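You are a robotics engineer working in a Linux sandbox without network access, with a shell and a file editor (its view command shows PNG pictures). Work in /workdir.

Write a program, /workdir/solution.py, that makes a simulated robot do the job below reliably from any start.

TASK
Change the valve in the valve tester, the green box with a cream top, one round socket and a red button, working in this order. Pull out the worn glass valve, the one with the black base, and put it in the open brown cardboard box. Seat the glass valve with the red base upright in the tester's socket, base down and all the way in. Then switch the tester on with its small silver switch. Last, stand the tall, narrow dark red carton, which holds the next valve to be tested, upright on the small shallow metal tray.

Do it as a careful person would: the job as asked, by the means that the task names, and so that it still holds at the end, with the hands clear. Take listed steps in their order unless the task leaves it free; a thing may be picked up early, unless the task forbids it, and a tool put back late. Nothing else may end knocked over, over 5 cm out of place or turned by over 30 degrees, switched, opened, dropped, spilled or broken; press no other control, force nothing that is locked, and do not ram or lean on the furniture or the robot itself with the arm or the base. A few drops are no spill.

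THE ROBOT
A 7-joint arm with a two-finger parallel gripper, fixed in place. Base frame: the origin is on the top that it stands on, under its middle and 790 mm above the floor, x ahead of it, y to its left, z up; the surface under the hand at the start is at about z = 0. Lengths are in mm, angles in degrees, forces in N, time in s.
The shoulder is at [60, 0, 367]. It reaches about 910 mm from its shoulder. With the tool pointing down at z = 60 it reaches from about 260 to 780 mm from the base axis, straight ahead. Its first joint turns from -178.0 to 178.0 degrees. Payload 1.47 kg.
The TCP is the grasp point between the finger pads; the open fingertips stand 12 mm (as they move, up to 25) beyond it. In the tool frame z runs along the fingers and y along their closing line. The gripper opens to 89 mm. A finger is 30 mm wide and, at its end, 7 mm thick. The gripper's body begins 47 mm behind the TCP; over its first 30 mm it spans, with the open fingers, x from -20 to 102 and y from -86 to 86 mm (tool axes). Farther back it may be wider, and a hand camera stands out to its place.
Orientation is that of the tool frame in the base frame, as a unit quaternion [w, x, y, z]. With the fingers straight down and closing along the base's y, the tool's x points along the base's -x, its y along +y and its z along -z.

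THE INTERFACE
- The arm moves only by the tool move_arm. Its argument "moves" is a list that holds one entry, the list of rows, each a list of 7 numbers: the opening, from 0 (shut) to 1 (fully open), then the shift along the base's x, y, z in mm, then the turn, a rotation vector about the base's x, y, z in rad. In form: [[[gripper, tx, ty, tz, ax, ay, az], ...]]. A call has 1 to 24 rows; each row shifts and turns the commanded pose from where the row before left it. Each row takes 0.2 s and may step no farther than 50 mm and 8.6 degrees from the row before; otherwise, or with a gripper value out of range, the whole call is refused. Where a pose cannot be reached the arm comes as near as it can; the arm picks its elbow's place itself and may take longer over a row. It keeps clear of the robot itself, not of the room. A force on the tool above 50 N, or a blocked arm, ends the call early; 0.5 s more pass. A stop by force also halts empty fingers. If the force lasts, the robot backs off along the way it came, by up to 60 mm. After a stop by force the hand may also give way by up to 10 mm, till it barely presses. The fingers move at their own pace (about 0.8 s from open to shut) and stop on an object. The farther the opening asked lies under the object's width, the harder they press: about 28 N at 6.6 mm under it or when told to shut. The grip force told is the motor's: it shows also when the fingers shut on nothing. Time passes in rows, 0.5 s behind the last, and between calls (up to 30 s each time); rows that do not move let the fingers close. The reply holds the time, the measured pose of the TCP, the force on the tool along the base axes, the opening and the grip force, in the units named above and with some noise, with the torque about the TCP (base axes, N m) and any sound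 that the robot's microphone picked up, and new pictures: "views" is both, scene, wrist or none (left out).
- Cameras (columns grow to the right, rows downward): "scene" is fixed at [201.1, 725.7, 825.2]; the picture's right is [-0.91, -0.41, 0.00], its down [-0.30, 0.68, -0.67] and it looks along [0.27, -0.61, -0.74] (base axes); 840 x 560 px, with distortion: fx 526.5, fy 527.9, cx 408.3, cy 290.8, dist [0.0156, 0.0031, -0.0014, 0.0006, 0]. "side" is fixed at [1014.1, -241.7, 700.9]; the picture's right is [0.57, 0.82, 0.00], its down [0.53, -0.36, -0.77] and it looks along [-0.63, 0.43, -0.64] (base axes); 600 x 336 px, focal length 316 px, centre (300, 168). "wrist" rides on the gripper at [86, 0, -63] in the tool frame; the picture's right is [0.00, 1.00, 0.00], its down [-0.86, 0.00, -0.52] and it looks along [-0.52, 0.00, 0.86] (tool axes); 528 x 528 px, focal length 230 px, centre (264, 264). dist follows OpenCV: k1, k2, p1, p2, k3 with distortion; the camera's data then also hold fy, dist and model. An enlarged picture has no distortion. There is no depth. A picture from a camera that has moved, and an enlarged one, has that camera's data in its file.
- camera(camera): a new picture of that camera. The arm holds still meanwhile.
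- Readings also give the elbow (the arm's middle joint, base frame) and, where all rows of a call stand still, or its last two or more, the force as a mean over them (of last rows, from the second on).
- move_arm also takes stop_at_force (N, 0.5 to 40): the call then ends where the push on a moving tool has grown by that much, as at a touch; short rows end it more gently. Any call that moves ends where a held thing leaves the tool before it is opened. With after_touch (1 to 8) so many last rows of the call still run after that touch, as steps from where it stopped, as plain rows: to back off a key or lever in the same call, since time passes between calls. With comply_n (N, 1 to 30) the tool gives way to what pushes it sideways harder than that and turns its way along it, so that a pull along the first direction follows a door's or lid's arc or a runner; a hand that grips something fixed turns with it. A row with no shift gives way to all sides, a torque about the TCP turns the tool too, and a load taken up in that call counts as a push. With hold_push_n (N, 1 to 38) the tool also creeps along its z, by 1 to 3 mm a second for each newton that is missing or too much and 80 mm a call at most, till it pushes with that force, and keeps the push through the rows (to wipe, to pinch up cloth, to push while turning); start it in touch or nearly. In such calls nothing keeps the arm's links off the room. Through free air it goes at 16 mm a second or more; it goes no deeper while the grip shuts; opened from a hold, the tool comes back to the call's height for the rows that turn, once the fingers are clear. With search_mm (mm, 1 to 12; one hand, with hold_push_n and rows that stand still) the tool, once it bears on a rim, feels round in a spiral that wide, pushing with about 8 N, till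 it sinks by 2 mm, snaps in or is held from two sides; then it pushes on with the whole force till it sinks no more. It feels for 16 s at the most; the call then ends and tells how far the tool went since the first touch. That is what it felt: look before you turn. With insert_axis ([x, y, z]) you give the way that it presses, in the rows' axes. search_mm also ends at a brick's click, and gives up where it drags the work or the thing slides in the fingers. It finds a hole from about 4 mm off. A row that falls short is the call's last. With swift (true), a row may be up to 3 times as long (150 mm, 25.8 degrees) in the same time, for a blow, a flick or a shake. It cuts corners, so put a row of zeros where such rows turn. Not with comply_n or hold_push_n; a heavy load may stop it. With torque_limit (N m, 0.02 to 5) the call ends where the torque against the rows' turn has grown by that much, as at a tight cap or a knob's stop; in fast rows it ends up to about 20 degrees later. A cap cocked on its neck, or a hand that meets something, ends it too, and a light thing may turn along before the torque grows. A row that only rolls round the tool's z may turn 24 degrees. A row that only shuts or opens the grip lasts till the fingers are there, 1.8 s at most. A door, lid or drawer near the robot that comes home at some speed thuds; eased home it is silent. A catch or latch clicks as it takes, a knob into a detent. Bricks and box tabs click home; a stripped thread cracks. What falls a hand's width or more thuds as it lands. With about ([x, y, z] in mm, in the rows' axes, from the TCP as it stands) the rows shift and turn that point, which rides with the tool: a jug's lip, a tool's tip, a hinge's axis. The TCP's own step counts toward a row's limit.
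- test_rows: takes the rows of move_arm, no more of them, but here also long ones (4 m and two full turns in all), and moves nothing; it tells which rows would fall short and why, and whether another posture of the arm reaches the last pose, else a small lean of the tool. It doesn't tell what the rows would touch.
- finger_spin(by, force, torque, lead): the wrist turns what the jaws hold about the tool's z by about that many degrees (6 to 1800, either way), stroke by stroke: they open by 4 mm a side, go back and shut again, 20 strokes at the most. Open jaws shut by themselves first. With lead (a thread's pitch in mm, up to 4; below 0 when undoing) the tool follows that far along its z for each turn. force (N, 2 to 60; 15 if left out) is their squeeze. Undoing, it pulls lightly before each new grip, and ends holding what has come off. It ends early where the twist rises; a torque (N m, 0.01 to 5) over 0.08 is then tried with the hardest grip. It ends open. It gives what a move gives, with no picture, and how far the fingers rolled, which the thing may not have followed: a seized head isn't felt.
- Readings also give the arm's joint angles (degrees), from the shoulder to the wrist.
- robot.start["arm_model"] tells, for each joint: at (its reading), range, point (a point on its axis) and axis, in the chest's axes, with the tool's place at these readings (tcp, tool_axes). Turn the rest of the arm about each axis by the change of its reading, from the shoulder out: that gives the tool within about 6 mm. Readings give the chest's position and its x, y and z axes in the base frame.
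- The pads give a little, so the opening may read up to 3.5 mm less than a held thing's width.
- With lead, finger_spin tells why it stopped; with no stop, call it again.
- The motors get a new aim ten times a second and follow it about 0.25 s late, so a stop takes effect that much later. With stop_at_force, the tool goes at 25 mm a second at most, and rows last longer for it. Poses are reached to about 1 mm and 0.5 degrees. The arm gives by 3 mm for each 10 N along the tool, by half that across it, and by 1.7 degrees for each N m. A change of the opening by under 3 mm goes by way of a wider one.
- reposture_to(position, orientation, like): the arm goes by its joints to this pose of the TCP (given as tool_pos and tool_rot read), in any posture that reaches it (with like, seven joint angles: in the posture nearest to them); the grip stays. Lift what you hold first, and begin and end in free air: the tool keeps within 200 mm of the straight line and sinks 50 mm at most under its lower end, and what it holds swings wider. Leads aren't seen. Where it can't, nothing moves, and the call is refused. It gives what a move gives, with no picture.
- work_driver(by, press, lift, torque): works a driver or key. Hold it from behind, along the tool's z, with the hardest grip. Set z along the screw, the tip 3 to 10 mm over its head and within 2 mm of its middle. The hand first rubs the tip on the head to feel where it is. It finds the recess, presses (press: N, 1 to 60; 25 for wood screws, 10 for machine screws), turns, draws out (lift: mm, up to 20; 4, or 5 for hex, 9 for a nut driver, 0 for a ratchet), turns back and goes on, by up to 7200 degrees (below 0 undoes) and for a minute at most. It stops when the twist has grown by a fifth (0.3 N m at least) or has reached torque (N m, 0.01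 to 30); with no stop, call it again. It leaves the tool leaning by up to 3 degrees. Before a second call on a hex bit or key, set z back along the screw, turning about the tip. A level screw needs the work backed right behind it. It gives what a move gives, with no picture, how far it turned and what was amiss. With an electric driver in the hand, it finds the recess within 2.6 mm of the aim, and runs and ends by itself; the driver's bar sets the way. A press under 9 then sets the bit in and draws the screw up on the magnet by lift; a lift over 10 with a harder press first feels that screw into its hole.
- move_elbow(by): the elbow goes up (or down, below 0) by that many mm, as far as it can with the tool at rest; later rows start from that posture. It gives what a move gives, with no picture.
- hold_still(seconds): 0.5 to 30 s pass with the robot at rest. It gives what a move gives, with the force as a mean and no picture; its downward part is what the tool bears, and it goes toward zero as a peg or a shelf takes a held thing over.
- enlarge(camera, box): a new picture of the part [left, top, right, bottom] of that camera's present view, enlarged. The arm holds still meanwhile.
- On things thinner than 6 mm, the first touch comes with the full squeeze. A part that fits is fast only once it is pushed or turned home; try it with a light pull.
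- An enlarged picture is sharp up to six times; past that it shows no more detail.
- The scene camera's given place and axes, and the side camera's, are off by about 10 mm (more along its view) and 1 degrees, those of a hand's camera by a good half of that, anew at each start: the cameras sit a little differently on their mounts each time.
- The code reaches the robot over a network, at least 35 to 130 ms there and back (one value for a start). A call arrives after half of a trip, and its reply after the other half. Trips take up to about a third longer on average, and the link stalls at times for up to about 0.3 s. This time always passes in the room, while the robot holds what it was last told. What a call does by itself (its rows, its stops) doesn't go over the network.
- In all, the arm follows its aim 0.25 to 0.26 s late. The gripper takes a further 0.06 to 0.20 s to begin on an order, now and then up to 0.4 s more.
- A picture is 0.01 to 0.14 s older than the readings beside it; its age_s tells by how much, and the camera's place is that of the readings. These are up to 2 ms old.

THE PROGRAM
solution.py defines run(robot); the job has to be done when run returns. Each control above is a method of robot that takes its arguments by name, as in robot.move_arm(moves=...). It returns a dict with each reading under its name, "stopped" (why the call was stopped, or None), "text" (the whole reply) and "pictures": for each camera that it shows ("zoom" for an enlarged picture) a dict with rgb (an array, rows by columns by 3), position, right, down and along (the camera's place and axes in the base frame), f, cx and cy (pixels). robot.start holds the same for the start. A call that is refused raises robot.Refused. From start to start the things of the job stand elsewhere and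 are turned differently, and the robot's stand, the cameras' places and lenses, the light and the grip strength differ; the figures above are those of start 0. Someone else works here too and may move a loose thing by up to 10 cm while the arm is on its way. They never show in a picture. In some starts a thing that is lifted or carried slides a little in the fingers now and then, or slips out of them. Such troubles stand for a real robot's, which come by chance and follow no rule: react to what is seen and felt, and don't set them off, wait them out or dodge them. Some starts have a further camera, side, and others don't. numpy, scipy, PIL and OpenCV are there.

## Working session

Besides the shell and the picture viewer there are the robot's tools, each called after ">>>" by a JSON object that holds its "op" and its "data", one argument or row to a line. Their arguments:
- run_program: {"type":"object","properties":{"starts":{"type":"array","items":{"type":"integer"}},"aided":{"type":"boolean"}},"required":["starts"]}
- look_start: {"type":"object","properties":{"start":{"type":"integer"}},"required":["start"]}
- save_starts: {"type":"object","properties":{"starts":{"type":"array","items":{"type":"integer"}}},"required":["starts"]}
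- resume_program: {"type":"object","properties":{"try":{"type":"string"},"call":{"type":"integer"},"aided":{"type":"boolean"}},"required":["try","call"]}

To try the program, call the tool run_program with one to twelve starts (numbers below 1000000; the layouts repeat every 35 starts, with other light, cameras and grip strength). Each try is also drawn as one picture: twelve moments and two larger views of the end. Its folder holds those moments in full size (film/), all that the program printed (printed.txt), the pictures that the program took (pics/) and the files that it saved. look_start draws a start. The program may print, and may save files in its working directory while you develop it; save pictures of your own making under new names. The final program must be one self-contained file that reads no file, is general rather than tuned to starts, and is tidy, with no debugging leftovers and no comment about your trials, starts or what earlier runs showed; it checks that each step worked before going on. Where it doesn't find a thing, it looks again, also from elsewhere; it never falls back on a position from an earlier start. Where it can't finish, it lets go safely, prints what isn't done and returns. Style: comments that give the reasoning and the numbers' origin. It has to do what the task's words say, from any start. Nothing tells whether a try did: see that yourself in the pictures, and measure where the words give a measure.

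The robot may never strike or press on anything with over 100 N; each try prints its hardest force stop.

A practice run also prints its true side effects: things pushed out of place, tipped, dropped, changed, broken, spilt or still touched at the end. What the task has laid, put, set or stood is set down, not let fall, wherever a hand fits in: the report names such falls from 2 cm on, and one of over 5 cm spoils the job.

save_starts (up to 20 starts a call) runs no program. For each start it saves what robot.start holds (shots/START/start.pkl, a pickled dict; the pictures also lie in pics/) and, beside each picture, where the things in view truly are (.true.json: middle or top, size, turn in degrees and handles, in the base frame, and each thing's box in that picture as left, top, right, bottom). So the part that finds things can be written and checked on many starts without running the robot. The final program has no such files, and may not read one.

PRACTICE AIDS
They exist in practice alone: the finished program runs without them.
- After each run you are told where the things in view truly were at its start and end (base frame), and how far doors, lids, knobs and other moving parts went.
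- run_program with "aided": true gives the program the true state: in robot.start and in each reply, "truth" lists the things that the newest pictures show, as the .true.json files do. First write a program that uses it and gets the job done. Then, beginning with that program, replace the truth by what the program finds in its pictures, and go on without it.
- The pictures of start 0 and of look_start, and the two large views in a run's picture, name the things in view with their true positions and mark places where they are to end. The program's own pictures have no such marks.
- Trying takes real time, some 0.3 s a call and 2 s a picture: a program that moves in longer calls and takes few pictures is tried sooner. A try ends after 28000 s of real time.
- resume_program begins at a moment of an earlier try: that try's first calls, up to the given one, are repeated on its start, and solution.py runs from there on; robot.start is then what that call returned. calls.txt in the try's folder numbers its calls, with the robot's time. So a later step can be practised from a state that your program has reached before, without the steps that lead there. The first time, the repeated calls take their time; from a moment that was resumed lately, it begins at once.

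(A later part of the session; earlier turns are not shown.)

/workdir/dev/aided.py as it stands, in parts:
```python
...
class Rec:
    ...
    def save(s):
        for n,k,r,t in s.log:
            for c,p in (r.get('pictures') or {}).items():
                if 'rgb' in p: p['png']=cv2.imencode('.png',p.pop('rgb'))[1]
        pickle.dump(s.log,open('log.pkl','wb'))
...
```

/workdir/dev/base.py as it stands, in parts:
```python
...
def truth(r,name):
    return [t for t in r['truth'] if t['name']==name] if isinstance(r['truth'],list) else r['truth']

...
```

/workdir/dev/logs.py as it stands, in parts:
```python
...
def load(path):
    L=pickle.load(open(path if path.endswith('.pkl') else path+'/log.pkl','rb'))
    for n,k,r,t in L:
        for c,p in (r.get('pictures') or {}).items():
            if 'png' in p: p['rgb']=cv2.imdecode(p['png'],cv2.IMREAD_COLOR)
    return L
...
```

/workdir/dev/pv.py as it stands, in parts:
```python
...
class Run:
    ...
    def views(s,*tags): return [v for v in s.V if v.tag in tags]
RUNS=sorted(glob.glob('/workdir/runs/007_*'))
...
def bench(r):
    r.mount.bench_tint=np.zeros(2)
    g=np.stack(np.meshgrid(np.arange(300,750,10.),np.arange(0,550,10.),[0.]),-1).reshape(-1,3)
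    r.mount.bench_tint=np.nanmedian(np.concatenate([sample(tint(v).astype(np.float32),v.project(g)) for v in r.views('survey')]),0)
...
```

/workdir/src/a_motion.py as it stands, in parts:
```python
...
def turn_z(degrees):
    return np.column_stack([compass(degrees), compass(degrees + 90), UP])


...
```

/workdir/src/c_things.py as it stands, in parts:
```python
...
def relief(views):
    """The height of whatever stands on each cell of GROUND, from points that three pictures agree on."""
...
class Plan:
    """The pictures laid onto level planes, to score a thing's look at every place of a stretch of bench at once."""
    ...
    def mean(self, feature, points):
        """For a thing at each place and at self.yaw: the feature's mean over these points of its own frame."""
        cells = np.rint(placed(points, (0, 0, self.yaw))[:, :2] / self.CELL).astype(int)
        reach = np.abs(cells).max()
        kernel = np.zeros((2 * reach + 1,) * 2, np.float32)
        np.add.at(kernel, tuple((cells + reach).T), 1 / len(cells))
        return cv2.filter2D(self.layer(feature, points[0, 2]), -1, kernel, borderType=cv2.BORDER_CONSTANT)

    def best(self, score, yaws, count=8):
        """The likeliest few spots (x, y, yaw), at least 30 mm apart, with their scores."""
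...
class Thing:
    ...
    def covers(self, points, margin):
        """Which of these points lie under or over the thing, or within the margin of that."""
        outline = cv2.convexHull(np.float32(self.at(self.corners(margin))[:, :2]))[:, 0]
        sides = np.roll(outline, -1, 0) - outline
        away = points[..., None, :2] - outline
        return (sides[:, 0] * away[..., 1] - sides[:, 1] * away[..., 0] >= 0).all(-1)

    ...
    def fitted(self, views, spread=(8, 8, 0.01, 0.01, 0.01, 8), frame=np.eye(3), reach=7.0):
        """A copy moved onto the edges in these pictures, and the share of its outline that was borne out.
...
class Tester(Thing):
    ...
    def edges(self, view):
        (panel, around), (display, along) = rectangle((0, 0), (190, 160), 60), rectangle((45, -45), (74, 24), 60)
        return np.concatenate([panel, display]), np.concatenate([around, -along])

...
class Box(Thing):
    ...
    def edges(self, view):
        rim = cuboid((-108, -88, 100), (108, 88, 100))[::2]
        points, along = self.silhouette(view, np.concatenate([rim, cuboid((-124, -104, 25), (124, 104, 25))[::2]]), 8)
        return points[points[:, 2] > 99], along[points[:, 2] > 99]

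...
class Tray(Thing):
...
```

```bash
cd /workdir; cat dev/aided.py; cat dev/pv.py; cat dev/t_all.py dev/t_conf.py dev/t_hand.py dev/logs.py
```

```text
import sys,pickle,time
exec(open('/workdir/src/a_motion.py').read())
np.set_printoptions(precision=1,suppress=True,linewidth=200)
class Rec:
    def __init__(s,robot): s.r=robot; s.start=robot.start; s.Refused=robot.Refused; s.log=[('start',{},robot.start,'start')]; s.tag=''; s.hooks=[]
    def __getattr__(s,n):
        def f(**k):
            r=getattr(s.r,n)(**k); s.log.append((n,k,r,s.tag))
            for h in s.hooks: h(n,k,r)
            return r
        return f
    def save(s):
        for n,k,r,t in s.log:
            for c,p in (r.get('pictures') or {}).items():
                if 'rgb' in p: p['png']=cv2.imencode('.png',p.pop('rgb'))[1]
        pickle.dump(s.log,open('log.pkl','wb'))
def blk(c,yaw,local,size): return (np.array([c[0],c[1],0])+turn_z(yaw)@np.array(local,float),turn_z(yaw),size)
class Aided:
    def __init__(s,robot):
        s.rb=robot; s.T={}; robot.hooks.append(s.hook); s.hook('',{},robot.start)
        s.arm=Arm(robot); s.link=Linkage(robot.start); s.room=Room(s.link); s.load=np.zeros((0,4)); s.held=None
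    def hook(s,n,k,r):
        if r.get('stopped'): print('  STOP',r['stopped'][:150],r.get('width'))
        if 'sound' in r.get('text',''): print('  SOUND',[l for l in r['text'].split('\n') if 'sound' in l])
        if not r.get('pictures'): return
        V=[t for t in r.get('truth',[]) if t['name']=='power valve']
        for t in r.get('truth',[]):
            nm={'mailing carton':'box','boxed power valve':'carton','parts tray':'tray','valve tester socket':'socket'}.get(t['name'])
            c=np.array(t.get('centre',t.get('top')))
            if t['name']=='power valve':
                if 'worn' not in s.T or 'red' not in s.T: nm='worn' if c[2]>80 else 'red'
                elif getattr(s,'held',None) in ('worn','red'):
                    o='red' if s.held=='worn' else 'worn'
                    if len(V)==2: nm=o if t is min(V,key=lambda v:np.linalg.norm(np.array(v['centre'])-s.T[o]['c'])) else s.held
                    else: nm=o if np.linalg.norm(c-s.T[o]['c'])<5 else s.held
                else: nm=min(('worn','red'),key=lambda m:np.linalg.norm(s.T[m]['c']-c))
            if nm:
                if nm in s.T and nm!=getattr(s,'held',None) and np.linalg.norm(s.T[nm]['c']-c)>3: print('  MOVED',nm,s.T[nm]['c'],c,t.get('tilt'),'at',s.rb.tag,len(s.rb.log))
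                s.T[nm]=dict(t,c=c)
    def update(s):
        T=s.T; B=s.room.blocks; so=T['socket']['c']; y=-135
        B['tester']=[blk(so,y,(-30,-25,32),(200,160,64)),blk(so,y,(0,0,70),(46,46,16))]
        B['lamp']=[blk(so,y,(-33,-69,560),(130,130,100)),blk(so,y,(-180,0,580),(300,200,50))]
        m=so+np.array([-261,176,0])
        B['metronome']=[blk(m,y,(0,0,20),(110,117,40)),blk(m,y,(0,8,70),(95,88,60)),blk(m,y,(0,-3,125),(72,66,50)),blk(m,y,(0,-12,175),(54,50,50)),blk(m,y,(0,-30,204),(34,60,12)),blk(m,y,(68,3,40),(30,12,30))]
        B['packs']=[blk(so+np.array([dx,dy,0]),y,(0,0,28),(34,20,56)) for dx,dy in ((-82,343),(-135,396),(-32,392),(-85,445))]+[blk(so+np.array([32,280,0]),y,(0,0,22),(85,115,44)),blk(so+np.array([-320,66,0]),y,(0,0,26),(50,195,52))]
        b=T['box']; B['box']=[blk(b['c'],b['yaw'],(sx*114,0,50),(10,180,100)) for sx in (-1,1)]+[blk(b['c'],b['yaw'],(0,sy*85,50),(238,10,100)) for sy in (-1,1)]+[blk(b['c'],b['yaw'],(sx*119,0,35),(10,180,70)) for sx in (-1,1)]+[blk(b['c'],b['yaw'],(0,sy*96,35),(238,16,70)) for sy in (-1,1)]
        for n in ('carton','red','worn'):
            B.pop(n,None)
            if n!=s.held: t=T[n]; B[n]=[(t['c'],turn_z(t['yaw']),t['size'])]
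    def spheres(s,op=None): return np.r_[hand_spheres(max(s.arm.width,0) if op is None else op),s.load]
    def go(s,pose):
        s.update(); t=time.time(); r=s.room.route(s.arm.pose,pose,s.spheres()); t=time.time()-t
        st=s.arm.follow(r[1:],step=45 if s.held is None else 35)
        print(s.rb.tag,'go',pose,len(r),'%.1fs'%t,'err',s.arm.place-pose[:3],'q',s.arm.reply['joint angles'],np.array(s.link.solve(pose[None])[2]).ravel(),s.arm.reply['clock'])
        s.check(st)
    def check(s,st):
        if s.held and s.arm.width<15: raise Dropped()
        if st and 'left' in st: raise Dropped(st)
        if st: raise Trouble(st)
    def look(s,tag):
        s.rb.tag=tag; s.arm.rest(views='wrist'); s.update(); s.pic=s.arm.reply['pictures']['wrist']
        if s.held:
            t=s.T[s.held]; print('  inhand',tag,s.arm.axes.T@(t['c']-s.arm.place),'tilt',t['tilt'],'w',s.arm.width,s.arm.reply['grasp_force'])
    def zoom(s,tag,pt,half):
        c=s.pic; d=pt-c['position']; z=d@c['along']; h=max(44,min(200,half*c['f']/z))
        u=np.clip(c['cx']+c['f']*(d@c['right'])/z,h,528-h); v=np.clip(c['cy']+c['f']*(d@c['down'])/z,h,528-h)
        s.rb.tag=tag; s.rb.enlarge(camera='wrist',box=[int(u-h),int(v-h),int(u-h)+int(2*h),int(v-h)+int(2*h)])
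    def polar(s,r,h,z,spin,pitch): return np.append(s.link.shoulder*[1,1,0]+r*compass(h)+z*UP,[h+spin,pitch])
    def best(s,poses,sph,rise,ignore=(),cost=0):
        g=np.min([s.room.clearance(raised(poses,u),sph,ignore) for u in np.linspace(0,rise,4)],0)
        v=np.minimum(g,22)-cost; i=np.argmax(v); return poses[i],g[i],v[i]
    def ring(s,p,pitch,yaws=None):
        h=s.link.heading(p); sp=np.arange(-150,151,10.) if yaws is None else wrap(np.array(yaws)-h)
        return np.array([[*p,h+a,pitch] for a in sp]),np.abs(sp)/40
    def vantage(s,p,spin,z=200):
        c=[]
        for zz in (z,z+30,z-20,z+70):
          for pitch in (20,10,0):
            for ds in (0,-20,20):
                yaw=s.link.heading(p)+spin+ds; R=tool_axes(np.array([0,0,0,yaw,pitch])); cam=R@[86,0,-63]; al=R@[-.517,0,.856]
                d=al+(-UP-al)*0.3
                xy=p-d*((zz+cam[2]-p[2])/-d[2])-cam; c.append([xy[0],xy[1],zz,yaw,pitch])
        c=np.array(c); g=s.room.clearance(c,s.spheres()); return c[np.argmax(np.minimum(g,25)-np.arange(len(c))*.01)]
    def pick(s,name,pitches,grip_z,op,place_fn):
        for attempt in range(3):
            t=s.T[name]; c=t['c'].copy(); opts=[]
            for k,pitch in enumerate(pitches):
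                P,cost=s.ring(c+[0,0,grip_z],pitch,None if name!='carton' else t['yaw']+np.arange(4)*90)
                p,g,v=s.best(P,hand_spheres(op),70,(name,),cost); _,g2,v2=place_fn(pitch); opts.append((min(v,v2)-k,g,g2,p))
            v,g,g2,p=max(opts,key=lambda o:o[0]); print('pick',name,p,'gaps',g,g2)
            if min(g,g2)<2: raise Trouble('no room')
            s.rb.tag='to_'+name; s.go(raised(p,70)); s.look('hover_'+name); s.zoom('hoverz_'+name,c,55) if name!='carton' else 0
            if np.linalg.norm(s.T[name]['c']-c)>3: continue
            s.arm.grip(op); s.arm.trim(); s.check(s.arm.follow([p],step=20)); s.arm.trim(); s.look('around_'+name)
            if np.linalg.norm(s.T[name]['c']-c)>3: s.arm.follow([raised(p,70)],step=20); continue
            s.arm.grip(0); s.held=name; s.look('gripped_'+name)
            if name=='red': s.zoom('grippedz_'+name,c-[0,0,25],35)
            R=tool_axes(p); r=15.5 if name!='carton' else 24; hh=t['size'][2]/2
            s.load=np.array([[*(R.T@(c+[0,0,z]-p[:3])),r] for z in (-hh+r*.6,0)])
            s.rb.tag='lift_'+name; s.check(s.arm.follow([raised(p,45 if name=='worn' else 80)],step=15)); s.look('lifted_'+name)
            return p
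    def put(s,pose,op,rise,above):
        name=s.held
        s.check(s.arm.follow([raised(pose,above)],step=20)); s.arm.trim()
        st=s.arm.follow([raised(pose,-12)],step=10,stop_at_force=4); print('put',name,s.arm.place-pose[:3],s.arm.reply['force'])
        if s.arm.width<15: raise Dropped()
        s.look('down_'+name); s.arm.grip(op); s.held=None; s.load=np.zeros((0,4)); s.arm.follow([raised(pose,rise)],step=25); s.look('after_'+name); print('  now',s.T[name])
    def run(s):
        a=s.arm; q7=a.reply['joint angles'][6]; n=int(np.ceil(abs(q7)/22))
        a.send([[0,0,0,*(a.axes[:,2]*np.radians(-q7/n))]]*n); print(a.reply['joint angles'])
        A=s.polar(380,-6,350,0,25); x,y,z,w=Rotation.from_matrix(tool_axes(A)).as_quat()
        a.read(s.rb.reposture_to(position=A[:3].tolist(),orientation=[w,x,y,z],like=[-6,-25,0,135,0,45,0])); a.adopt_reading(0); print(a.reply['joint angles'],a.reply['clock'])
        s.look('survey')
        for p in [s.polar(380,h,350,0,25) for h in (6,18,30,42,54)]+[s.polar(490,56,340,0,25),s.polar(610,52,320,0,25),s.polar(600,40,320,0,25),s.polar(490,42,340,0,25),s.polar(490,29,340,0,25),s.polar(490,16,340,0,25)]:
            s.check(a.follow([p],step=45)); s.look('survey')
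        so=s.T['socket']['c']; mid=so+turn_z(-135)@[-30,-25,0]
        for sp in (70,0,-70): s.rb.tag='to_tester'; s.go(s.vantage(mid,sp,195)); s.look('tester')
        def boxplace(pitch):
            b=s.T['box']; P=[];C=[]
            for u in range(-78,79,13):
                for v in range(-48,49,12):
                    p,c=s.ring(b['c']*[1,1,0]+turn_z(b['yaw'])@[u,v,70],pitch); P.append(p[9:22:2]); C.append(c[9:22:2]+np.hypot(u,v)/20)
            return s.best(np.concatenate(P),hand_spheres(46),110,(),np.concatenate(C))
        p=s.pick('worn',(20,10,28,35),24,56,boxplace)
        for i in range(3):
            c=s.T['box']['c'].copy(); pl,g,_=boxplace(p[4]); print('box',pl,g); s.rb.tag='to_box'; s.go(raised(pl,110)); s.look('over_box')
            if np.linalg.norm(s.T['box']['c']-c)<3: break
        s.put(pl,46,110,15)
        for sp in (0,): s.rb.tag='to_seered'; s.go(s.vantage(s.T['red']['c'],sp,230)); s.look('see_red')
        def sockplace(pitch):
            P,c=s.ring(s.T['socket']['c']+[0,0,51],pitch); return s.best(P,hand_spheres(52),60,('worn','red'),c)
        p=s.pick('red',(10,0,20,-10),12,54,sockplace); pl,g,_=sockplace(p[4]); print('socket',pl,g)
        s.rb.tag='to_socket'; s.go(raised(pl,55)); s.look('over_socket'); s.zoom('over_socketz',a.place-[0,0,35],35)
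        t=s.T['red']; pl[:2]-=(t['c']-a.place)[:2]
        s.put(pl,52,70,24)
        s.rb.tag='to_switch'; d=compass(-45); pv=s.T['socket']['c']*[1,1,0]+[25,117,73]; R=tool_axes(np.array([0,0,0,45,15.]))
        p=np.append(pv-32*d-25*R[:,2],[45,15]); print('switch gap',s.room.clearance(p[None],hand_spheres(0),('tester',)))
        s.go(raised(p,80)); s.look('over_switch'); a.grip(0); s.check(a.follow([p],step=20)); a.trim()
        st=a.follow([p+np.append(d*24,[0,0])],step=4,stop_at_force=14); print('switch',(a.place-p[:3])@d-32,a.reply['force'])
        a.follow([p,raised(p,80)],step=20); a.grip(89); s.look('switched')
        for sp in (0,): s.rb.tag='to_seecarton'; s.go(s.vantage(s.T['carton']['c'],sp,200)); s.look('see_carton')
        def trayplace(pitch):
            t=s.T['tray']; P,c=s.ring(t['c']*[1,1,0]+[0,0,70],pitch,t['yaw']+np.arange(4)*90); return s.best(P,hand_spheres(62),80,('carton',),c)
        p=s.pick('carton',(10,0,20,-10),19,64,trayplace)
        for i in range(3):
            c=s.T['tray']['c'].copy(); pl,g,_=trayplace(p[4]); print('tray',pl,g); s.rb.tag='to_tray'; s.go(raised(pl,90)); s.look('over_tray')
            if np.linalg.norm(s.T['tray']['c']-c)<3: break
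        s.put(pl,62,90,18)
def run(robot):
    rb=Rec(robot); t0=time.time()
    try:
        j=Aided(rb)
        try: j.run()
        except Trouble as e:
            print('TROUBLE',repr(e),rb.tag,j.arm.place); rb.hold_still(seconds=1.5); j.held=None; j.arm.opening=89; j.arm.rest(views='both'); print([t for t in j.arm.reply['truth'] if 'power valve' in t['name']])
            j.load=np.zeros((0,4)); here=j.arm.place*[1,1,0]; j.arm.follow([raised(j.arm.pose,max(0,190-j.arm.pose[2]))]); j.look('lost')
            for sp in (-50,50): j.go(j.vantage(here,sp,200)); j.look('lost')
            print([t for t in j.arm.reply['truth'] if 'power valve' in t['name']])
    finally:
        rb.save(); print('real',time.time()-t0)
import sys,glob,pickle,time,os; sys.path.insert(0,'/workdir/dev')
for _f in sorted(glob.glob('/workdir/src/[a-c]_*.py')): exec(compile(open(_f).read(),_f,'exec'))
from logs import load; from mont import mont
np.set_printoptions(precision=1,suppress=True,linewidth=200)
class Run:
        s.name=path.split('/')[-1]; L=load(path); s.L=L
        class R: start=L[0][2]
        s.arm=arm=Arm(R); s.mount=Mount(arm); s.V=[]; s.truth={}
        for i,(n,k,r,t) in enumerate(L[1:],1):
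            if 'tool_pos' in r: arm.read(r)
            for c,p in (r.get('pictures') or {}).items():
                if c in('wrist','zoom'):
                    v=View(p,arm,s.mount); v.tag=t; v.i=i; v.truth=r.get('truth',[]); s.V.append(v)
        for v in s.views('survey')[::-1]:
            for t in v.truth:
                c=np.array(t.get('centre',t.get('top',[0,0,0]))); n=t['name']
                n={'mailing carton':'box','boxed power valve':'carton','parts tray':'tray','valve tester socket':'socket','valve tester':'tester'}.get(n,n)
                if n=='power valve': n='worn' if c[2]>80 else 'red'
                if n=='radio microphone pack': n+=str(c[0])
                s.truth[n]=dict(t,c=c)
        so=s.truth['socket']['c']; s.panel=np.array([*(so+turn_z(-135)@[-30,-25,0])[:2],-135.])
        f=f'/workdir/tmp/fix_{s.name}.npy'
        if os.path.exists(f): s.mount.correct(np.load(f))
    def views(s,*tags): return [v for v in s.V if v.tag in tags]
RUNS=sorted(glob.glob('/workdir/runs/007_*'))
def ortho(v,spot,size,z,res=0.5):
    u,w=np.meshgrid(np.arange(-size[0]/2,size[0]/2,res)+res/2,-np.arange(-size[1]/2,size[1]/2,res)-res/2)
    return cv2.remap(v.rgb[...,::-1].copy(),v.project(placed(np.stack([u,w,0*u+z],-1),spot)).astype(np.float32),None,cv2.INTER_CUBIC)
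def bench(r):
    r.mount.bench_tint=np.zeros(2)
    g=np.stack(np.meshgrid(np.arange(300,750,10.),np.arange(0,550,10.),[0.]),-1).reshape(-1,3)
    r.mount.bench_tint=np.nanmedian(np.concatenate([sample(tint(v).astype(np.float32),v.project(g)) for v in r.views('survey')]),0)
def show(m,lo=0,hi=1): 
    im=cv2.cvtColor((ramp(np.nan_to_num(m),lo,hi)*255).astype(np.uint8),cv2.COLOR_GRAY2BGR); im[np.isnan(m)]=(90,0,0); return im
def bgr(v,gain=1): return cv2.convertScaleAbs(v.rgb[...,::-1].copy(),alpha=gain)
def dots(im,px,col=(0,255,0)):
    for p in px: cv2.circle(im,(int(p[0]*4),int(p[1]*4)),5,col,-1,cv2.LINE_AA,2)
    return im
def tr(v,name,near):
    c=[t for t in v.truth if t['name']==name]; return min(c,key=lambda t:np.linalg.norm(np.array(t['centre'])-near)) if c else None
from pv import *
ims=[]; rng=np.random.default_rng(0)
for path in RUNS:
    r=Run(path); r.mount.correct(np.zeros(6)); bench(r); V=r.views('survey'); t=time.time(); lo,hi=(100,-350),(1000,850)
    spot,sc=next(Plan(V,lo,hi).best(Tester.score,Tester.yaws)); te,sh=Tester([*spot[:2],0],turn_z(spot[2])).calibrated(V+r.views('tester'))
    H=relief(V); o='%s te %.2f %.2f %s'%(r.name,sc,sh,(te.foot[:2]-r.panel[:2]).round(1))
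    for K,n in ((Box,'box'),(Tray,'tray'),(Carton,'carton'),(RedValve,'red'),(WornValve,'worn')):
        th=K.find(V,H,lo,hi) if n!='worn' else K.find_on(te,H); o+=' %s %s'%(n,None if th is None else (th.foot-r.truth[n]['c'])[:2].round(1))
    v=r.views('hoverz_worn'); f,sh=th.fitted(v); o+=' hov %.2f %s'%(sh,(f.foot-r.truth['worn']['c'])[:2].round(1))
    o+=' false %.2f'%max(s2 for t2,s2 in [WornValve(th.foot+rng.uniform(14,50)*compass(rng.uniform(0,360)),np.eye(3)).fitted(v) for k in range(8)] if np.linalg.norm(t2.foot-f.foot)>4)
    o+=' gone %.2f'%WornValve(te.at(Tester.SOCKET),np.eye(3)).fitted(r.views('over_switch') and r.views('lifted_worn'))[1]
    print(o,'%.0fs'%(time.time()-t))
    m=r.truth['socket']['c']*[1,1,0]+[-261,176,0]; i,j=np.rint((m-GROUND[0,0])/5).astype(int)[:2]
    im=cv2.applyColorMap(np.clip(H[i-30:i+31,j-30:j+31]*1.15,0,255).astype(np.uint8),cv2.COLORMAP_TURBO); im=cv2.resize(im[::-1,::-1],None,fx=5,fy=5,interpolation=0)
    P=placed(cuboid((-55,-58,0),(55,58,0))[[0,2,6,4]],[0,0,-135]); cv2.polylines(im,[(152-P[:,1::-1]).round().astype(np.int32)],True,(255,255,255)); ims.append(im)
cv2.imwrite('/workdir/tmp/m1.png',mont(ims,6,1))
from pv import *
np.set_printoptions(precision=1); rng=np.random.default_rng(0)
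res={}
for path in RUNS+['/workdir/runs/006_start13']:
    r=Run(path); bench(r)
    for K,n,tags,per in ((Box,'box',('survey','over_box'),180),(Tray,'tray',('over_tray',),180),(Carton,'carton',('hover_carton','around_carton'),90),(RedValve,'red',('hover_red','hoverz_red','around_red'),1e-3)):
        T=r.truth[n]; f=T['c']*[1,1,0]
        for tag in tags:
            V=r.views(tag); th,sh=K(f+2.5*compass(rng.uniform(0,360)),turn_z(T['yaw']+2)).fitted(V); bad=[]
            for k in range(8):
                t2,s2=K(f+rng.uniform(12,60)*compass(rng.uniform(0,360)),turn_z(T['yaw'])).fitted(V) if tag!='survey' else (th,0)
                if np.linalg.norm(t2.foot-th.foot)>4: bad.append(s2)
            e=turn_z(T['yaw'] if n=='box' else 0).T@(th.foot-f)
            res.setdefault((n,tag),[]).append('%.2f(%.1f,%.1f,%.0f)!%.2f'%(sh,*e[:2],wrap(th.yaw-T['yaw'],per),max(bad+[0])))
for k,v in res.items(): print(k[1],k[0],' '.join(v))
from pv import *
np.set_printoptions(precision=1); rng=np.random.default_rng(0)
def perturb(th,v,dz,tilt):
    R=Rotation.from_rotvec(v.tool_axes[:,1]*np.radians(tilt)).as_matrix()
    return type(th)(v.tool_place+R@(th.foot-v.tool_place)+dz*UP,R@th.axes)
for path in RUNS+['/workdir/runs/006_start13']:
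    r=Run(path); bench(r); out=[]
    for K,name,tags in ((RedValve,'power valve',('gripped_red','grippedz_red','lifted_red','over_socket','over_socketz')),(Carton,'boxed power valve',('lifted_carton','over_tray'))):
        for tag in tags:
            v=r.views(tag)[0]; t=tr(v,name,v.tool_place); th=K(np.array(t['centre'])-[0,0,t['size'][2]/2],turn_z(t['yaw']))
            f,sh=th.fitted([v],(10,2,10,.01,10,.01),v.tool_axes); e=v.tool_axes.T@(f.at([0,0,t['size'][2]/2])-t['centre'])
            out.append('%.2f(%.1f,%.1f|%.0f/%d)'%(sh,e[0],e[2],f.tilt,t['tilt']))
    print(r.name,' '.join(out))
import sys,pickle,cv2,numpy as np; sys.path.insert(0,'/workdir/dev')
from mont import mont
def load(path):
    L=pickle.load(open(path if path.endswith('.pkl') else path+'/log.pkl','rb'))
    for n,k,r,t in L:
        for c,p in (r.get('pictures') or {}).items():
            if 'png' in p: p['rgb']=cv2.imdecode(p['png'],cv2.IMREAD_COLOR)
    return L
if __name__=='__main__':
    L=load(sys.argv[1]); out,cols,scale=sys.argv[2],int(sys.argv[3]),float(sys.argv[4]); pat=sys.argv[5:]
    ims=[];lab=[]
    for i,(n,k,r,t) in enumerate(L):
        if pat and not any(t.startswith(p) or str(i)==p for p in pat): continue
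        for c,p in (r.get('pictures') or {}).items():
            if t=='start' and not pat: continue
            ims.append(p['rgb'][...,::-1].copy()); lab.append(f'{i} {t}')
    cv2.imwrite(out,mont(ims,cols,scale,lab))
```

View /workdir/start0/pics/000_scene.png

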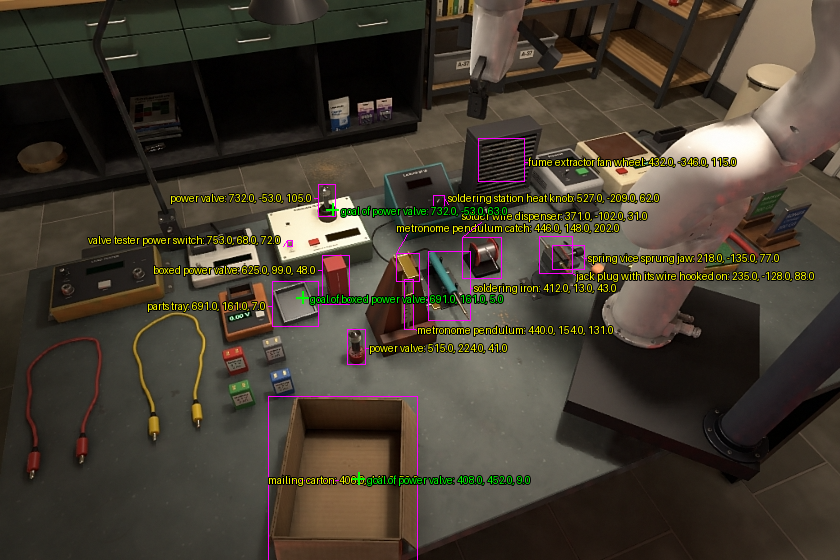

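```bash
cd /workdir; ls shots | sort -n | tr '\n' ' '; python3 - <<'E'
import json,glob,numpy as np
for s in range(20):
    fs=glob.glob(f'shots/{s}/pics/*scene.true.json')
    if not fs: continue
    T=json.load(open(fs[0]))
    if isinstance(T,dict): T=T.get('things',T)
    o=[]
    for t in T:
        n={'mailing carton':'box','boxed power valve':'carton','parts tray':'tray','valve tester socket':'socket','power valve':'valve','valve tester power switch':'sw'}.get(t['name'])
        if n:
            c=t.get('centre',t.get('top')); o.append('%s(%d,%d,%d|%s)'%(n,*c,t.get('yaw')))
    print(s,' '.join(sorted(o)))
E
cat runs/007_start1/printed.txt | cut -c1-200 | head -60
```

```text
0 1 2 3 4 5 6 7 8 9 10 11 12 13 14 15 16 17 18 19 0 box(406,449,50|-66.0) carton(625,99,48|45.0) socket(732,-53,63|-135.0) sw(753,68,72|None) tray(691,161,7|-42.0) valve(515,224,41|-153.0) valve(732,-53,105|-45.0)
1 box(430,479,50|-64.0) carton(593,222,48|-59.0) socket(732,-53,63|-135.0) sw(753,68,72|None) tray(691,161,7|-42.0) valve(322,342,41|58.0) valve(732,-53,105|-45.0)
2 box(354,416,50|-124.0) carton(541,48,48|36.0) socket(697,-88,63|-135.0) sw(717,32,72|None) tray(635,94,7|-152.0) valve(586,408,41|-70.0) valve(697,-88,105|-45.0)
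3 box(627,653,50|163.0) carton(421,233,48|66.0) socket(732,-53,63|-135.0) sw(753,68,72|None) tray(642,148,7|15.0) valve(515,23,41|69.0) valve(732,-53,105|-45.0)
4 box(603,615,50|41.0) carton(411,328,48|43.0) socket(697,-88,63|-135.0) sw(717,32,72|None) tray(655,125,7|-42.0) valve(578,74,41|134.0) valve(734,-90,101|-99.0)
5 box(456,472,50|14.0) carton(589,18,48|9.0) socket(732,-53,63|-135.0) sw(753,68,72|None) tray(691,161,7|-42.0) valve(517,205,41|63.0) valve(732,-53,105|-45.0)
6 box(536,537,50|-38.0) carton(487,315,48|-19.0) socket(732,-53,63|-135.0) sw(753,68,72|None) tray(609,91,7|-141.0) valve(333,217,41|-48.0) valve(732,-53,105|-45.0)
7 box(494,497,50|67.0) carton(476,246,48|126.0) socket(732,-53,63|-135.0) sw(753,68,72|None) tray(563,212,7|57.0) valve(377,304,41|58.0) valve(732,-53,105|-45.0)
8 box(359,411,50|-43.0) carton(569,148,48|88.0) socket(697,-88,63|-135.0) sw(717,32,72|None) tray(646,92,7|45.0) valve(432,237,41|122.0) valve(697,-88,105|-45.0)
9 box(390,382,50|-117.0) carton(649,251,48|-169.0) socket(767,-17,63|-135.0) sw(788,103,72|None) tray(726,196,7|-42.0) valve(525,275,41|106.0) valve(767,-17,105|-45.0)
10 box(359,431,50|-33.0) carton(646,75,48|114.0) socket(732,-53,63|-135.0) sw(753,68,72|None) tray(691,161,7|-42.0) valve(455,268,41|163.0) valve(732,-53,105|-45.0)
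11 box(397,440,50|-83.0) carton(559,75,48|-60.0) socket(732,-53,63|-135.0) sw(753,68,72|None) tray(667,130,7|-53.0) valve(565,297,41|-151.0) valve(732,-53,105|-45.0)
12 box(395,467,50|51.0) carton(551,200,48|162.0) socket(732,-53,63|-135.0) sw(753,68,72|None) tray(631,146,7|36.0) valve(365,207,41|146.0) valve(732,-53,105|-45.0)
13 box(425,452,50|-175.0) carton(558,62,48|-46.0) socket(732,-53,63|-135.0) sw(753,68,72|None) tray(691,161,7|-42.0) valve(581,249,41|-104.0) valve(732,-53,105|-45.0)
14 box(503,521,50|-122.0) carton(435,299,48|48.0) socket(732,-53,63|-135.0) sw(753,68,72|None) tray(667,161,7|-152.0) valve(532,38,41|120.0) valve(732,-53,105|-45.0)
15 box(357,368,50|102.0) carton(584,268,48|-52.0) socket(732,-53,63|-135.0) sw(753,68,72|None) tray(691,161,7|-42.0) valve(615,43,41|-85.0) valve(732,-53,105|-45.0)
16 box(361,321,50|-125.0) carton(532,137,48|-51.0) socket(697,-88,63|-135.0) sw(717,32,72|None) tray(628,102,7|122.0) valve(532,42,41|18.0) valve(697,-88,105|-45.0)
17 box(461,409,50|40.0) carton(631,61,48|-36.0) socket(732,-53,63|-135.0) sw(753,68,72|None) tray(691,161,7|-42.0) valve(372,195,41|-34.0) valve(732,-13,101|-39.0)
18 box(453,504,50|87.0) carton(604,112,48|52.0) socket(732,-53,63|-135.0) sw(753,68,72|None) tray(691,161,7|-42.0) valve(527,257,41|-14.0) valve(732,-53,105|-45.0)
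19 box(382,464,50|49.0) carton(444,265,48|-79.0) socket(732,-53,63|-135.0) sw(753,68,72|None) tray(691,161,7|-42.0) valve(621,109,41|-92.0) valve(769,-51,101|10.0)
[-11.9, -24.0, -15.6, 129.0, -6.7, 74.4, 8.0]
[-22.2, -37.7, 15.9, 154.1, 16.3, 38.4, -12.0] 3.7
to_tester go [725.  -41.2 195.   68.8  20. ] 3 0.1s err [0.4 2.7 1.5] q [-25.2, 45.9, 23.1, 78.8, 4.1, 53.9, -80.5] [574.5  56.   23.5  90.5] 30.6
to_tester go [706.5 -13.5 195.   -1.2  20. ] 2 0.0s err [ 0.  -0.6  1.1] q [1.6, 30.8, -3.0, 105.0, 4.4, 23.9, -3.4] [492.   24.4   0.    0. ] 34.3
to_tester go [715.6  10.7 175.  -51.2  20. ] 2 0.0s err [ 0.6 -0.3  0.7] q [27.2, 42.1, -27.5, 92.7, 1.6, 37.6, 58.1] [536.3  41.   24.9  73.4] 37.3
pick worn [732.  -53.  129.   -4.5  20. ] gaps 26.06429106498094 27.34146542890889
to_worn go [732.  -53.  199.   -4.5  20. ] 2 0.0s err [ 0.  -0.3 -0.1] q [-1.4, 35.2, -3.6, 97.0, 4.9, 27.6, -3.4] [519.7  28.    0.    0. ] 42.7
  inhand gripped_worn [-7.6  0.2 23.1] tilt 0 w 28.2 27.9
  inhand lifted_worn [-8.2 -0.1 23.5] tilt 0 w 28.2 27.4
box [430.  479.   70.   52.3  20. ] 27.34146542890889
to_box go [430.  479.  180.   52.3  20. ] 3 0.1s err [1.2 0.1 0.9] q [40.1, 26.9, 11.9, 114.7, -13.2, 19.6, 9.4] [449.8  18.3   0.    0. ] 60.3
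  inhand over_box [-7.4 -0.1 23.1] tilt 0 w 28.2 27.9
  STOP stopped in row 3: the force on the tool changed by as much as was asked; the commanded pose now lies on the row's line, as far along as the tool got 28.2
put worn [ 0.1 -0.4  1.2] [0.3, -0.3, 0.3]
  inhand down_worn [-7.4  0.4 23. ] tilt 0 w 28.2 28.5
  now {'name': 'power valve', 'centre': [432.0, 480.0, 47.0], 'size': [31.0, 31.0, 81.0], 'yaw': 11.0, 'tilt': 0, 'foot_top_z': [6.0, 87.0], 'c': array([432., 480.,  47.])}
to_seered go [309.1 325.1 230.   52.5  20. ] 2 0.0s err [ 1.3 -1.2  1. ] q [36.0, -13.3, 18.2, 155.8, 11.9, 17.2, -8.6] [262.9  16.6   0.    0. ] 72.8
pick red [322.  342.   53.   52.5  10. ] gaps 17.851406068260985 12.903648998804737
to_red go [322.  342.  123.   52.5  10. ] 2 0.0s err [ 1.6 -0.4  1.7] q [33.4, 12.8, 16.6, 145.5, -14.3, 12.5, 10.7] [313.4  11.8   0.    0. ] 75.3
  inhand gripped_red [-1.6  0.8 11.6] tilt 0 w 28.3 28.0
  inhand lifted_red [-1.8 -0.1 12. ] tilt 0 w 28.3 28.1
socket [732.  -53.  114.  -44.5  10. ] 12.903648998804737
to_socket go [732.  -53.  169.  -44.5  10. ] 3 2.0s err [ 1.1 -1.3 -1.5] q [0.6, 45.1, -4.7, 80.5, -4.4, 47.3, 44.9] [567.9  47.3   8.9  47.2] 95.0
  inhand over_socket [-1.9 -0.1 11.7] tilt 0 w 28.3 27.6
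  STOP stopped in row 4: the force on the tool changed by as much as was asked; the commanded pose now lies on the row's line, as far along as the tool got 28.3
put red [0.6 0.3 2.4] [-0.5, -0.3, -0.5]
  inhand down_red [-1.3 -0.  11.4] tilt 0 w 28.3 28.1
  now {'name': 'power valve', 'centre': [733.0, -53.0, 105.0], 'size': [31.0, 31.0, 81.0], 'yaw': -39.0, 'tilt': 0, 'foot_top_z': [64.0, 145.0], 'c': array([733., -53., 105.])}
switch gap [56.4]
to_switch go [729.8  82.1 177.1  45.   15. ] 3 0.1s err [-1.1 -0.1 -0.8] q [-12.9, 43.9, 22.7, 86.6, -9.0, 40.9, -36.3] [553.1  41.6  14.2  49.9] 107.6
switch -6.505382386916242 [0.1, -0.4, 3.1]
to_seecarton go [568.7 211.9 200.   22.6  20. ] 2 0.0s err [-1.6  0.  -0.8] q [7.6, 16.0, 14.3, 128.3, -12.0, 16.3, 9.3] [397.2  16.5   0.    0. ] 122.6
pick carton [593. 222.  67.  31.  10.] gaps 37.068754549662046 26.606240290764255
to_carton go [593. 222. 137.  31.  10.] 2 0.0s err [-1.   1.3  2.2] q [7.2, 30.9, 15.7, 112.8, -13.0, 28.0, -0.1] [460.2  27.1   3.1  11.3] 124.8
  inhand gripped_carton [-3.3  0.2 18.5] tilt 0 w 38.2 27.8
  inhand lifted_carton [-3.   0.1 19.1] tilt 0 w 38.2 28.2
tray [691. 161.  70.  48.  10.] 26.606240290764255
to_tray go [691. 161. 160.  48.  10.] 2 0.0s err [ 0.   3.  -1.6] q [-4.8, 43.1, 22.3, 89.7, -13.3, 42.0, -27.8] [541.7  41.7   8.4  40.9] 139.7
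  inhand over_tray [-3.8  0.1 18.8] tilt 0 w 38.2 27.5
  STOP stopped in row 3: the force on the tool changed by as much as was asked; the commanded pose now lies on the row's line, as far along as the tool got 38.2
put carton [ 0.9 -0.5 -1.3] [-0.4, -0.6, 0.1]
  inhand down_carton [-2.9  0.  18.5] tilt 0 w 38.2 27.9
  now {'name': 'boxed power valve', 'centre': [692.0, 161.0, 50.0], 'size': [38.0, 38.0, 95.0], 'yaw': -42.0, 'tilt': 0, 'foot_top_z': [2.0, 97.0], 'c': array([692., 161.,  50.])}
real 353.3993043899536
```

View /workdir/tmp/m1.png

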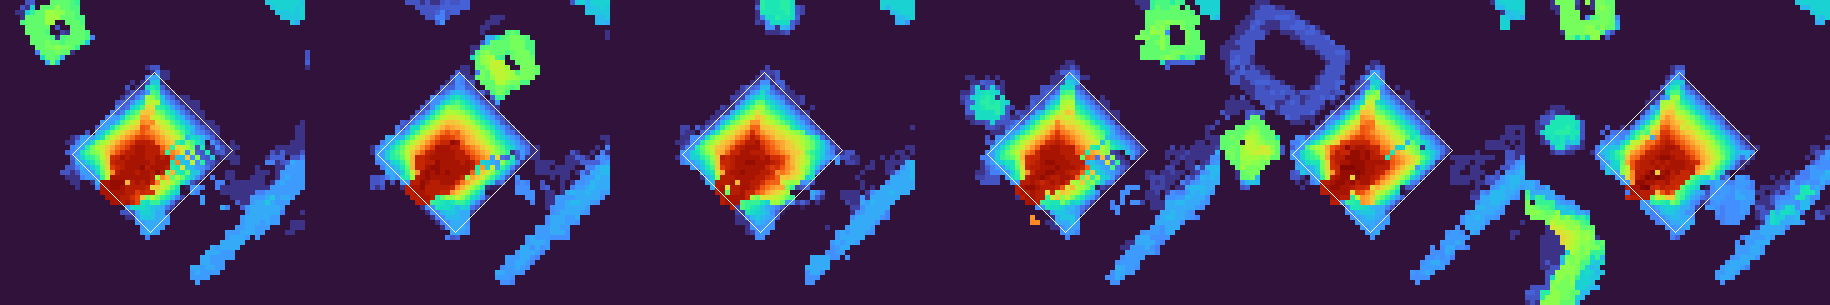

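```bash
cd /workdir/dev; cat > t_tray.py <<'E'
from pv import *
for path in RUNS:
    r=Run(path); bench(r); V=r.views('survey'); lo,hi=(100,-350),(1000,850)
    f='/workdir/tmp/H_%s.npy'%r.name
    if os.path.exists(f): H=np.load(f)
    else: H=relief(V); np.save(f,H)
    T=r.truth['tray']; print(r.name,T['c'],T['yaw'])
    for spot,score in Plan(V,lo,hi).best(Tray.score,Tray.yaws,8):
        th,sh=Tray([*spot[:2],0],turn_z(spot[2])).fitted(V)
        rim=th.at(th.edges(None)[0]); hs=ndimage.map_coordinates(ndimage.maximum_filter(H,3),((rim-GROUND[0,0])/CELL).T[:2],order=0)
        print('   %s sc %.2f sh %.2f top %.0f rim %.2f'%((th.foot-T['c'])[:2],score,sh,np.percentile(np.append(H[th.covers(GROUND,0)],0),85),np.mean((hs>=10)&(hs<=25))))
E
python3 t_tray.py
```

```text
007_start1 [691. 161.   7.] -42.0
   [-366.  -509.7] sc 0.77 sh 0.07 top 0 rim 0.00
   [-345.7 -463.2] sc 0.76 sh 0.05 top 0 rim 0.00
   [261.8 -17.8] sc 0.73 sh 0.28 top 0 rim 0.09
   [204.7 -74.7] sc 0.72 sh 0.36 top 25 rim 0.59
   [-317.2 -445.4] sc 0.59 sh 0.20 top 0 rim 0.06
   [-344.6 -504.2] sc 0.58 sh 0.04 top 0 rim 0.00
   [-310.2 -483.8] sc 0.57 sh 0.13 top 0 rim 0.01
   [253.1  17.1] sc 0.56 sh 0.18 top 0 rim 0.33
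007_start11 [667. 130.   7.] -53.0
   [-343.4 -451.7] sc 0.81 sh 0.13 top 0 rim 0.11
   [-1.1  0.3] sc 0.81 sh 0.93 top 20 rim 0.86
   [-368.8 -453.5] sc 0.77 sh 0.01 top 0 rim 0.00
   [229.7 -44.3] sc 0.69 sh 0.33 top 40 rim 0.44
   [-405.  -449.8] sc 0.69 sh 0.01 top 0 rim 0.00
   [282.6  -3. ] sc 0.68 sh 0.25 top 0 rim 0.18
   [-382.3 -436.2] sc 0.64 sh 0.00 top 0 rim 0.00
   [-291.3 -396.7] sc 0.59 sh 0.17 top 0 rim 0.06
007_start4 [655. 125.   7.] -42.0
   [-316.3 -445.6] sc 0.91 sh 0.27 top 0 rim 0.06
   [-329.5 -445.9] sc 0.85 sh 0.04 top 0 rim 0.00
   [0.6 0.5] sc 0.78 sh 0.95 top 20 rim 0.96
   [-351. -430.] sc 0.74 sh 0.00 top 0 rim 0.00
   [205.8 -74. ] sc 0.59 sh 0.28 top 50 rim 0.06
   [-520.7 -303.7] sc 0.58 sh 0.27 top 0 rim 0.00
   [-285.  -423.8] sc 0.52 sh 0.17 top 0 rim 0.00
   [-446.9 -320.5] sc 0.48 sh 0.20 top 0 rim 0.00
007_start5 [691. 161.   7.] -42.0
   [-412.4 -486.7] sc 0.79 sh 0.02 top 0 rim 0.00
   [-382.  -486.1] sc 0.77 sh 0.10 top 0 rim 0.02
   [205.3 -75.2] sc 0.72 sh 0.31 top 40 rim 0.13
   [254.5 -21.8] sc 0.69 sh 0.16 top 0 rim 0.12
   [-1.3  0.3] sc 0.64 sh 0.87 top 20 rim 1.00
   [-397.2 -469.9] sc 0.61 sh 0.00 top 0 rim 0.00
   [239.6  22.7] sc 0.51 sh 0.27 top 25 rim 0.27
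   [-514.3 -336.6] sc 0.49 sh 0.35 top 0 rim 0.00
007_start7 [563. 212.   7.] 57.0
   [-284.2 -537. ] sc 0.90 sh 0.04 top 0 rim 0.00
   [-230.2 -514.6] sc 0.81 sh 0.04 top 0 rim 0.00
   [-267.3 -513. ] sc 0.80 sh 0.02 top 0 rim 0.00
   [387.6 -71.4] sc 0.77 sh 0.11 top 0 rim 0.20
   [ 334.5 -127.4] sc 0.73 sh 0.32 top 35 rim 0.19
   [-252.8 -548. ] sc 0.71 sh 0.28 top 0 rim 0.06
   [-0.6  0.5] sc 0.65 sh 0.85 top 20 rim 1.00
   [-188.9 -479. ] sc 0.60 sh 0.18 top 0 rim 0.08
007_start9 [726. 196.   7.] -42.0
   [-418.8 -511.7] sc 0.76 sh 0.02 top 0 rim 0.00
   [260. -33.] sc 0.74 sh 0.25 top 0 rim 0.08
   [-385.2 -508.6] sc 0.68 sh 0.11 top 0 rim 0.02
   [238.8  22.3] sc 0.67 sh 0.28 top 25 rim 0.17
   [206.4 -75.2] sc 0.64 sh 0.23 top 10 rim 0.43
   [-246.  -493.9] sc 0.50 sh 0.32 top 0 rim 0.12
   [231.6 -55.6] sc 0.50 sh 0.16 top 0 rim 0.11
   [-316.2 -427.9] sc 0.49 sh 0.17 top 0 rim 0.09
```

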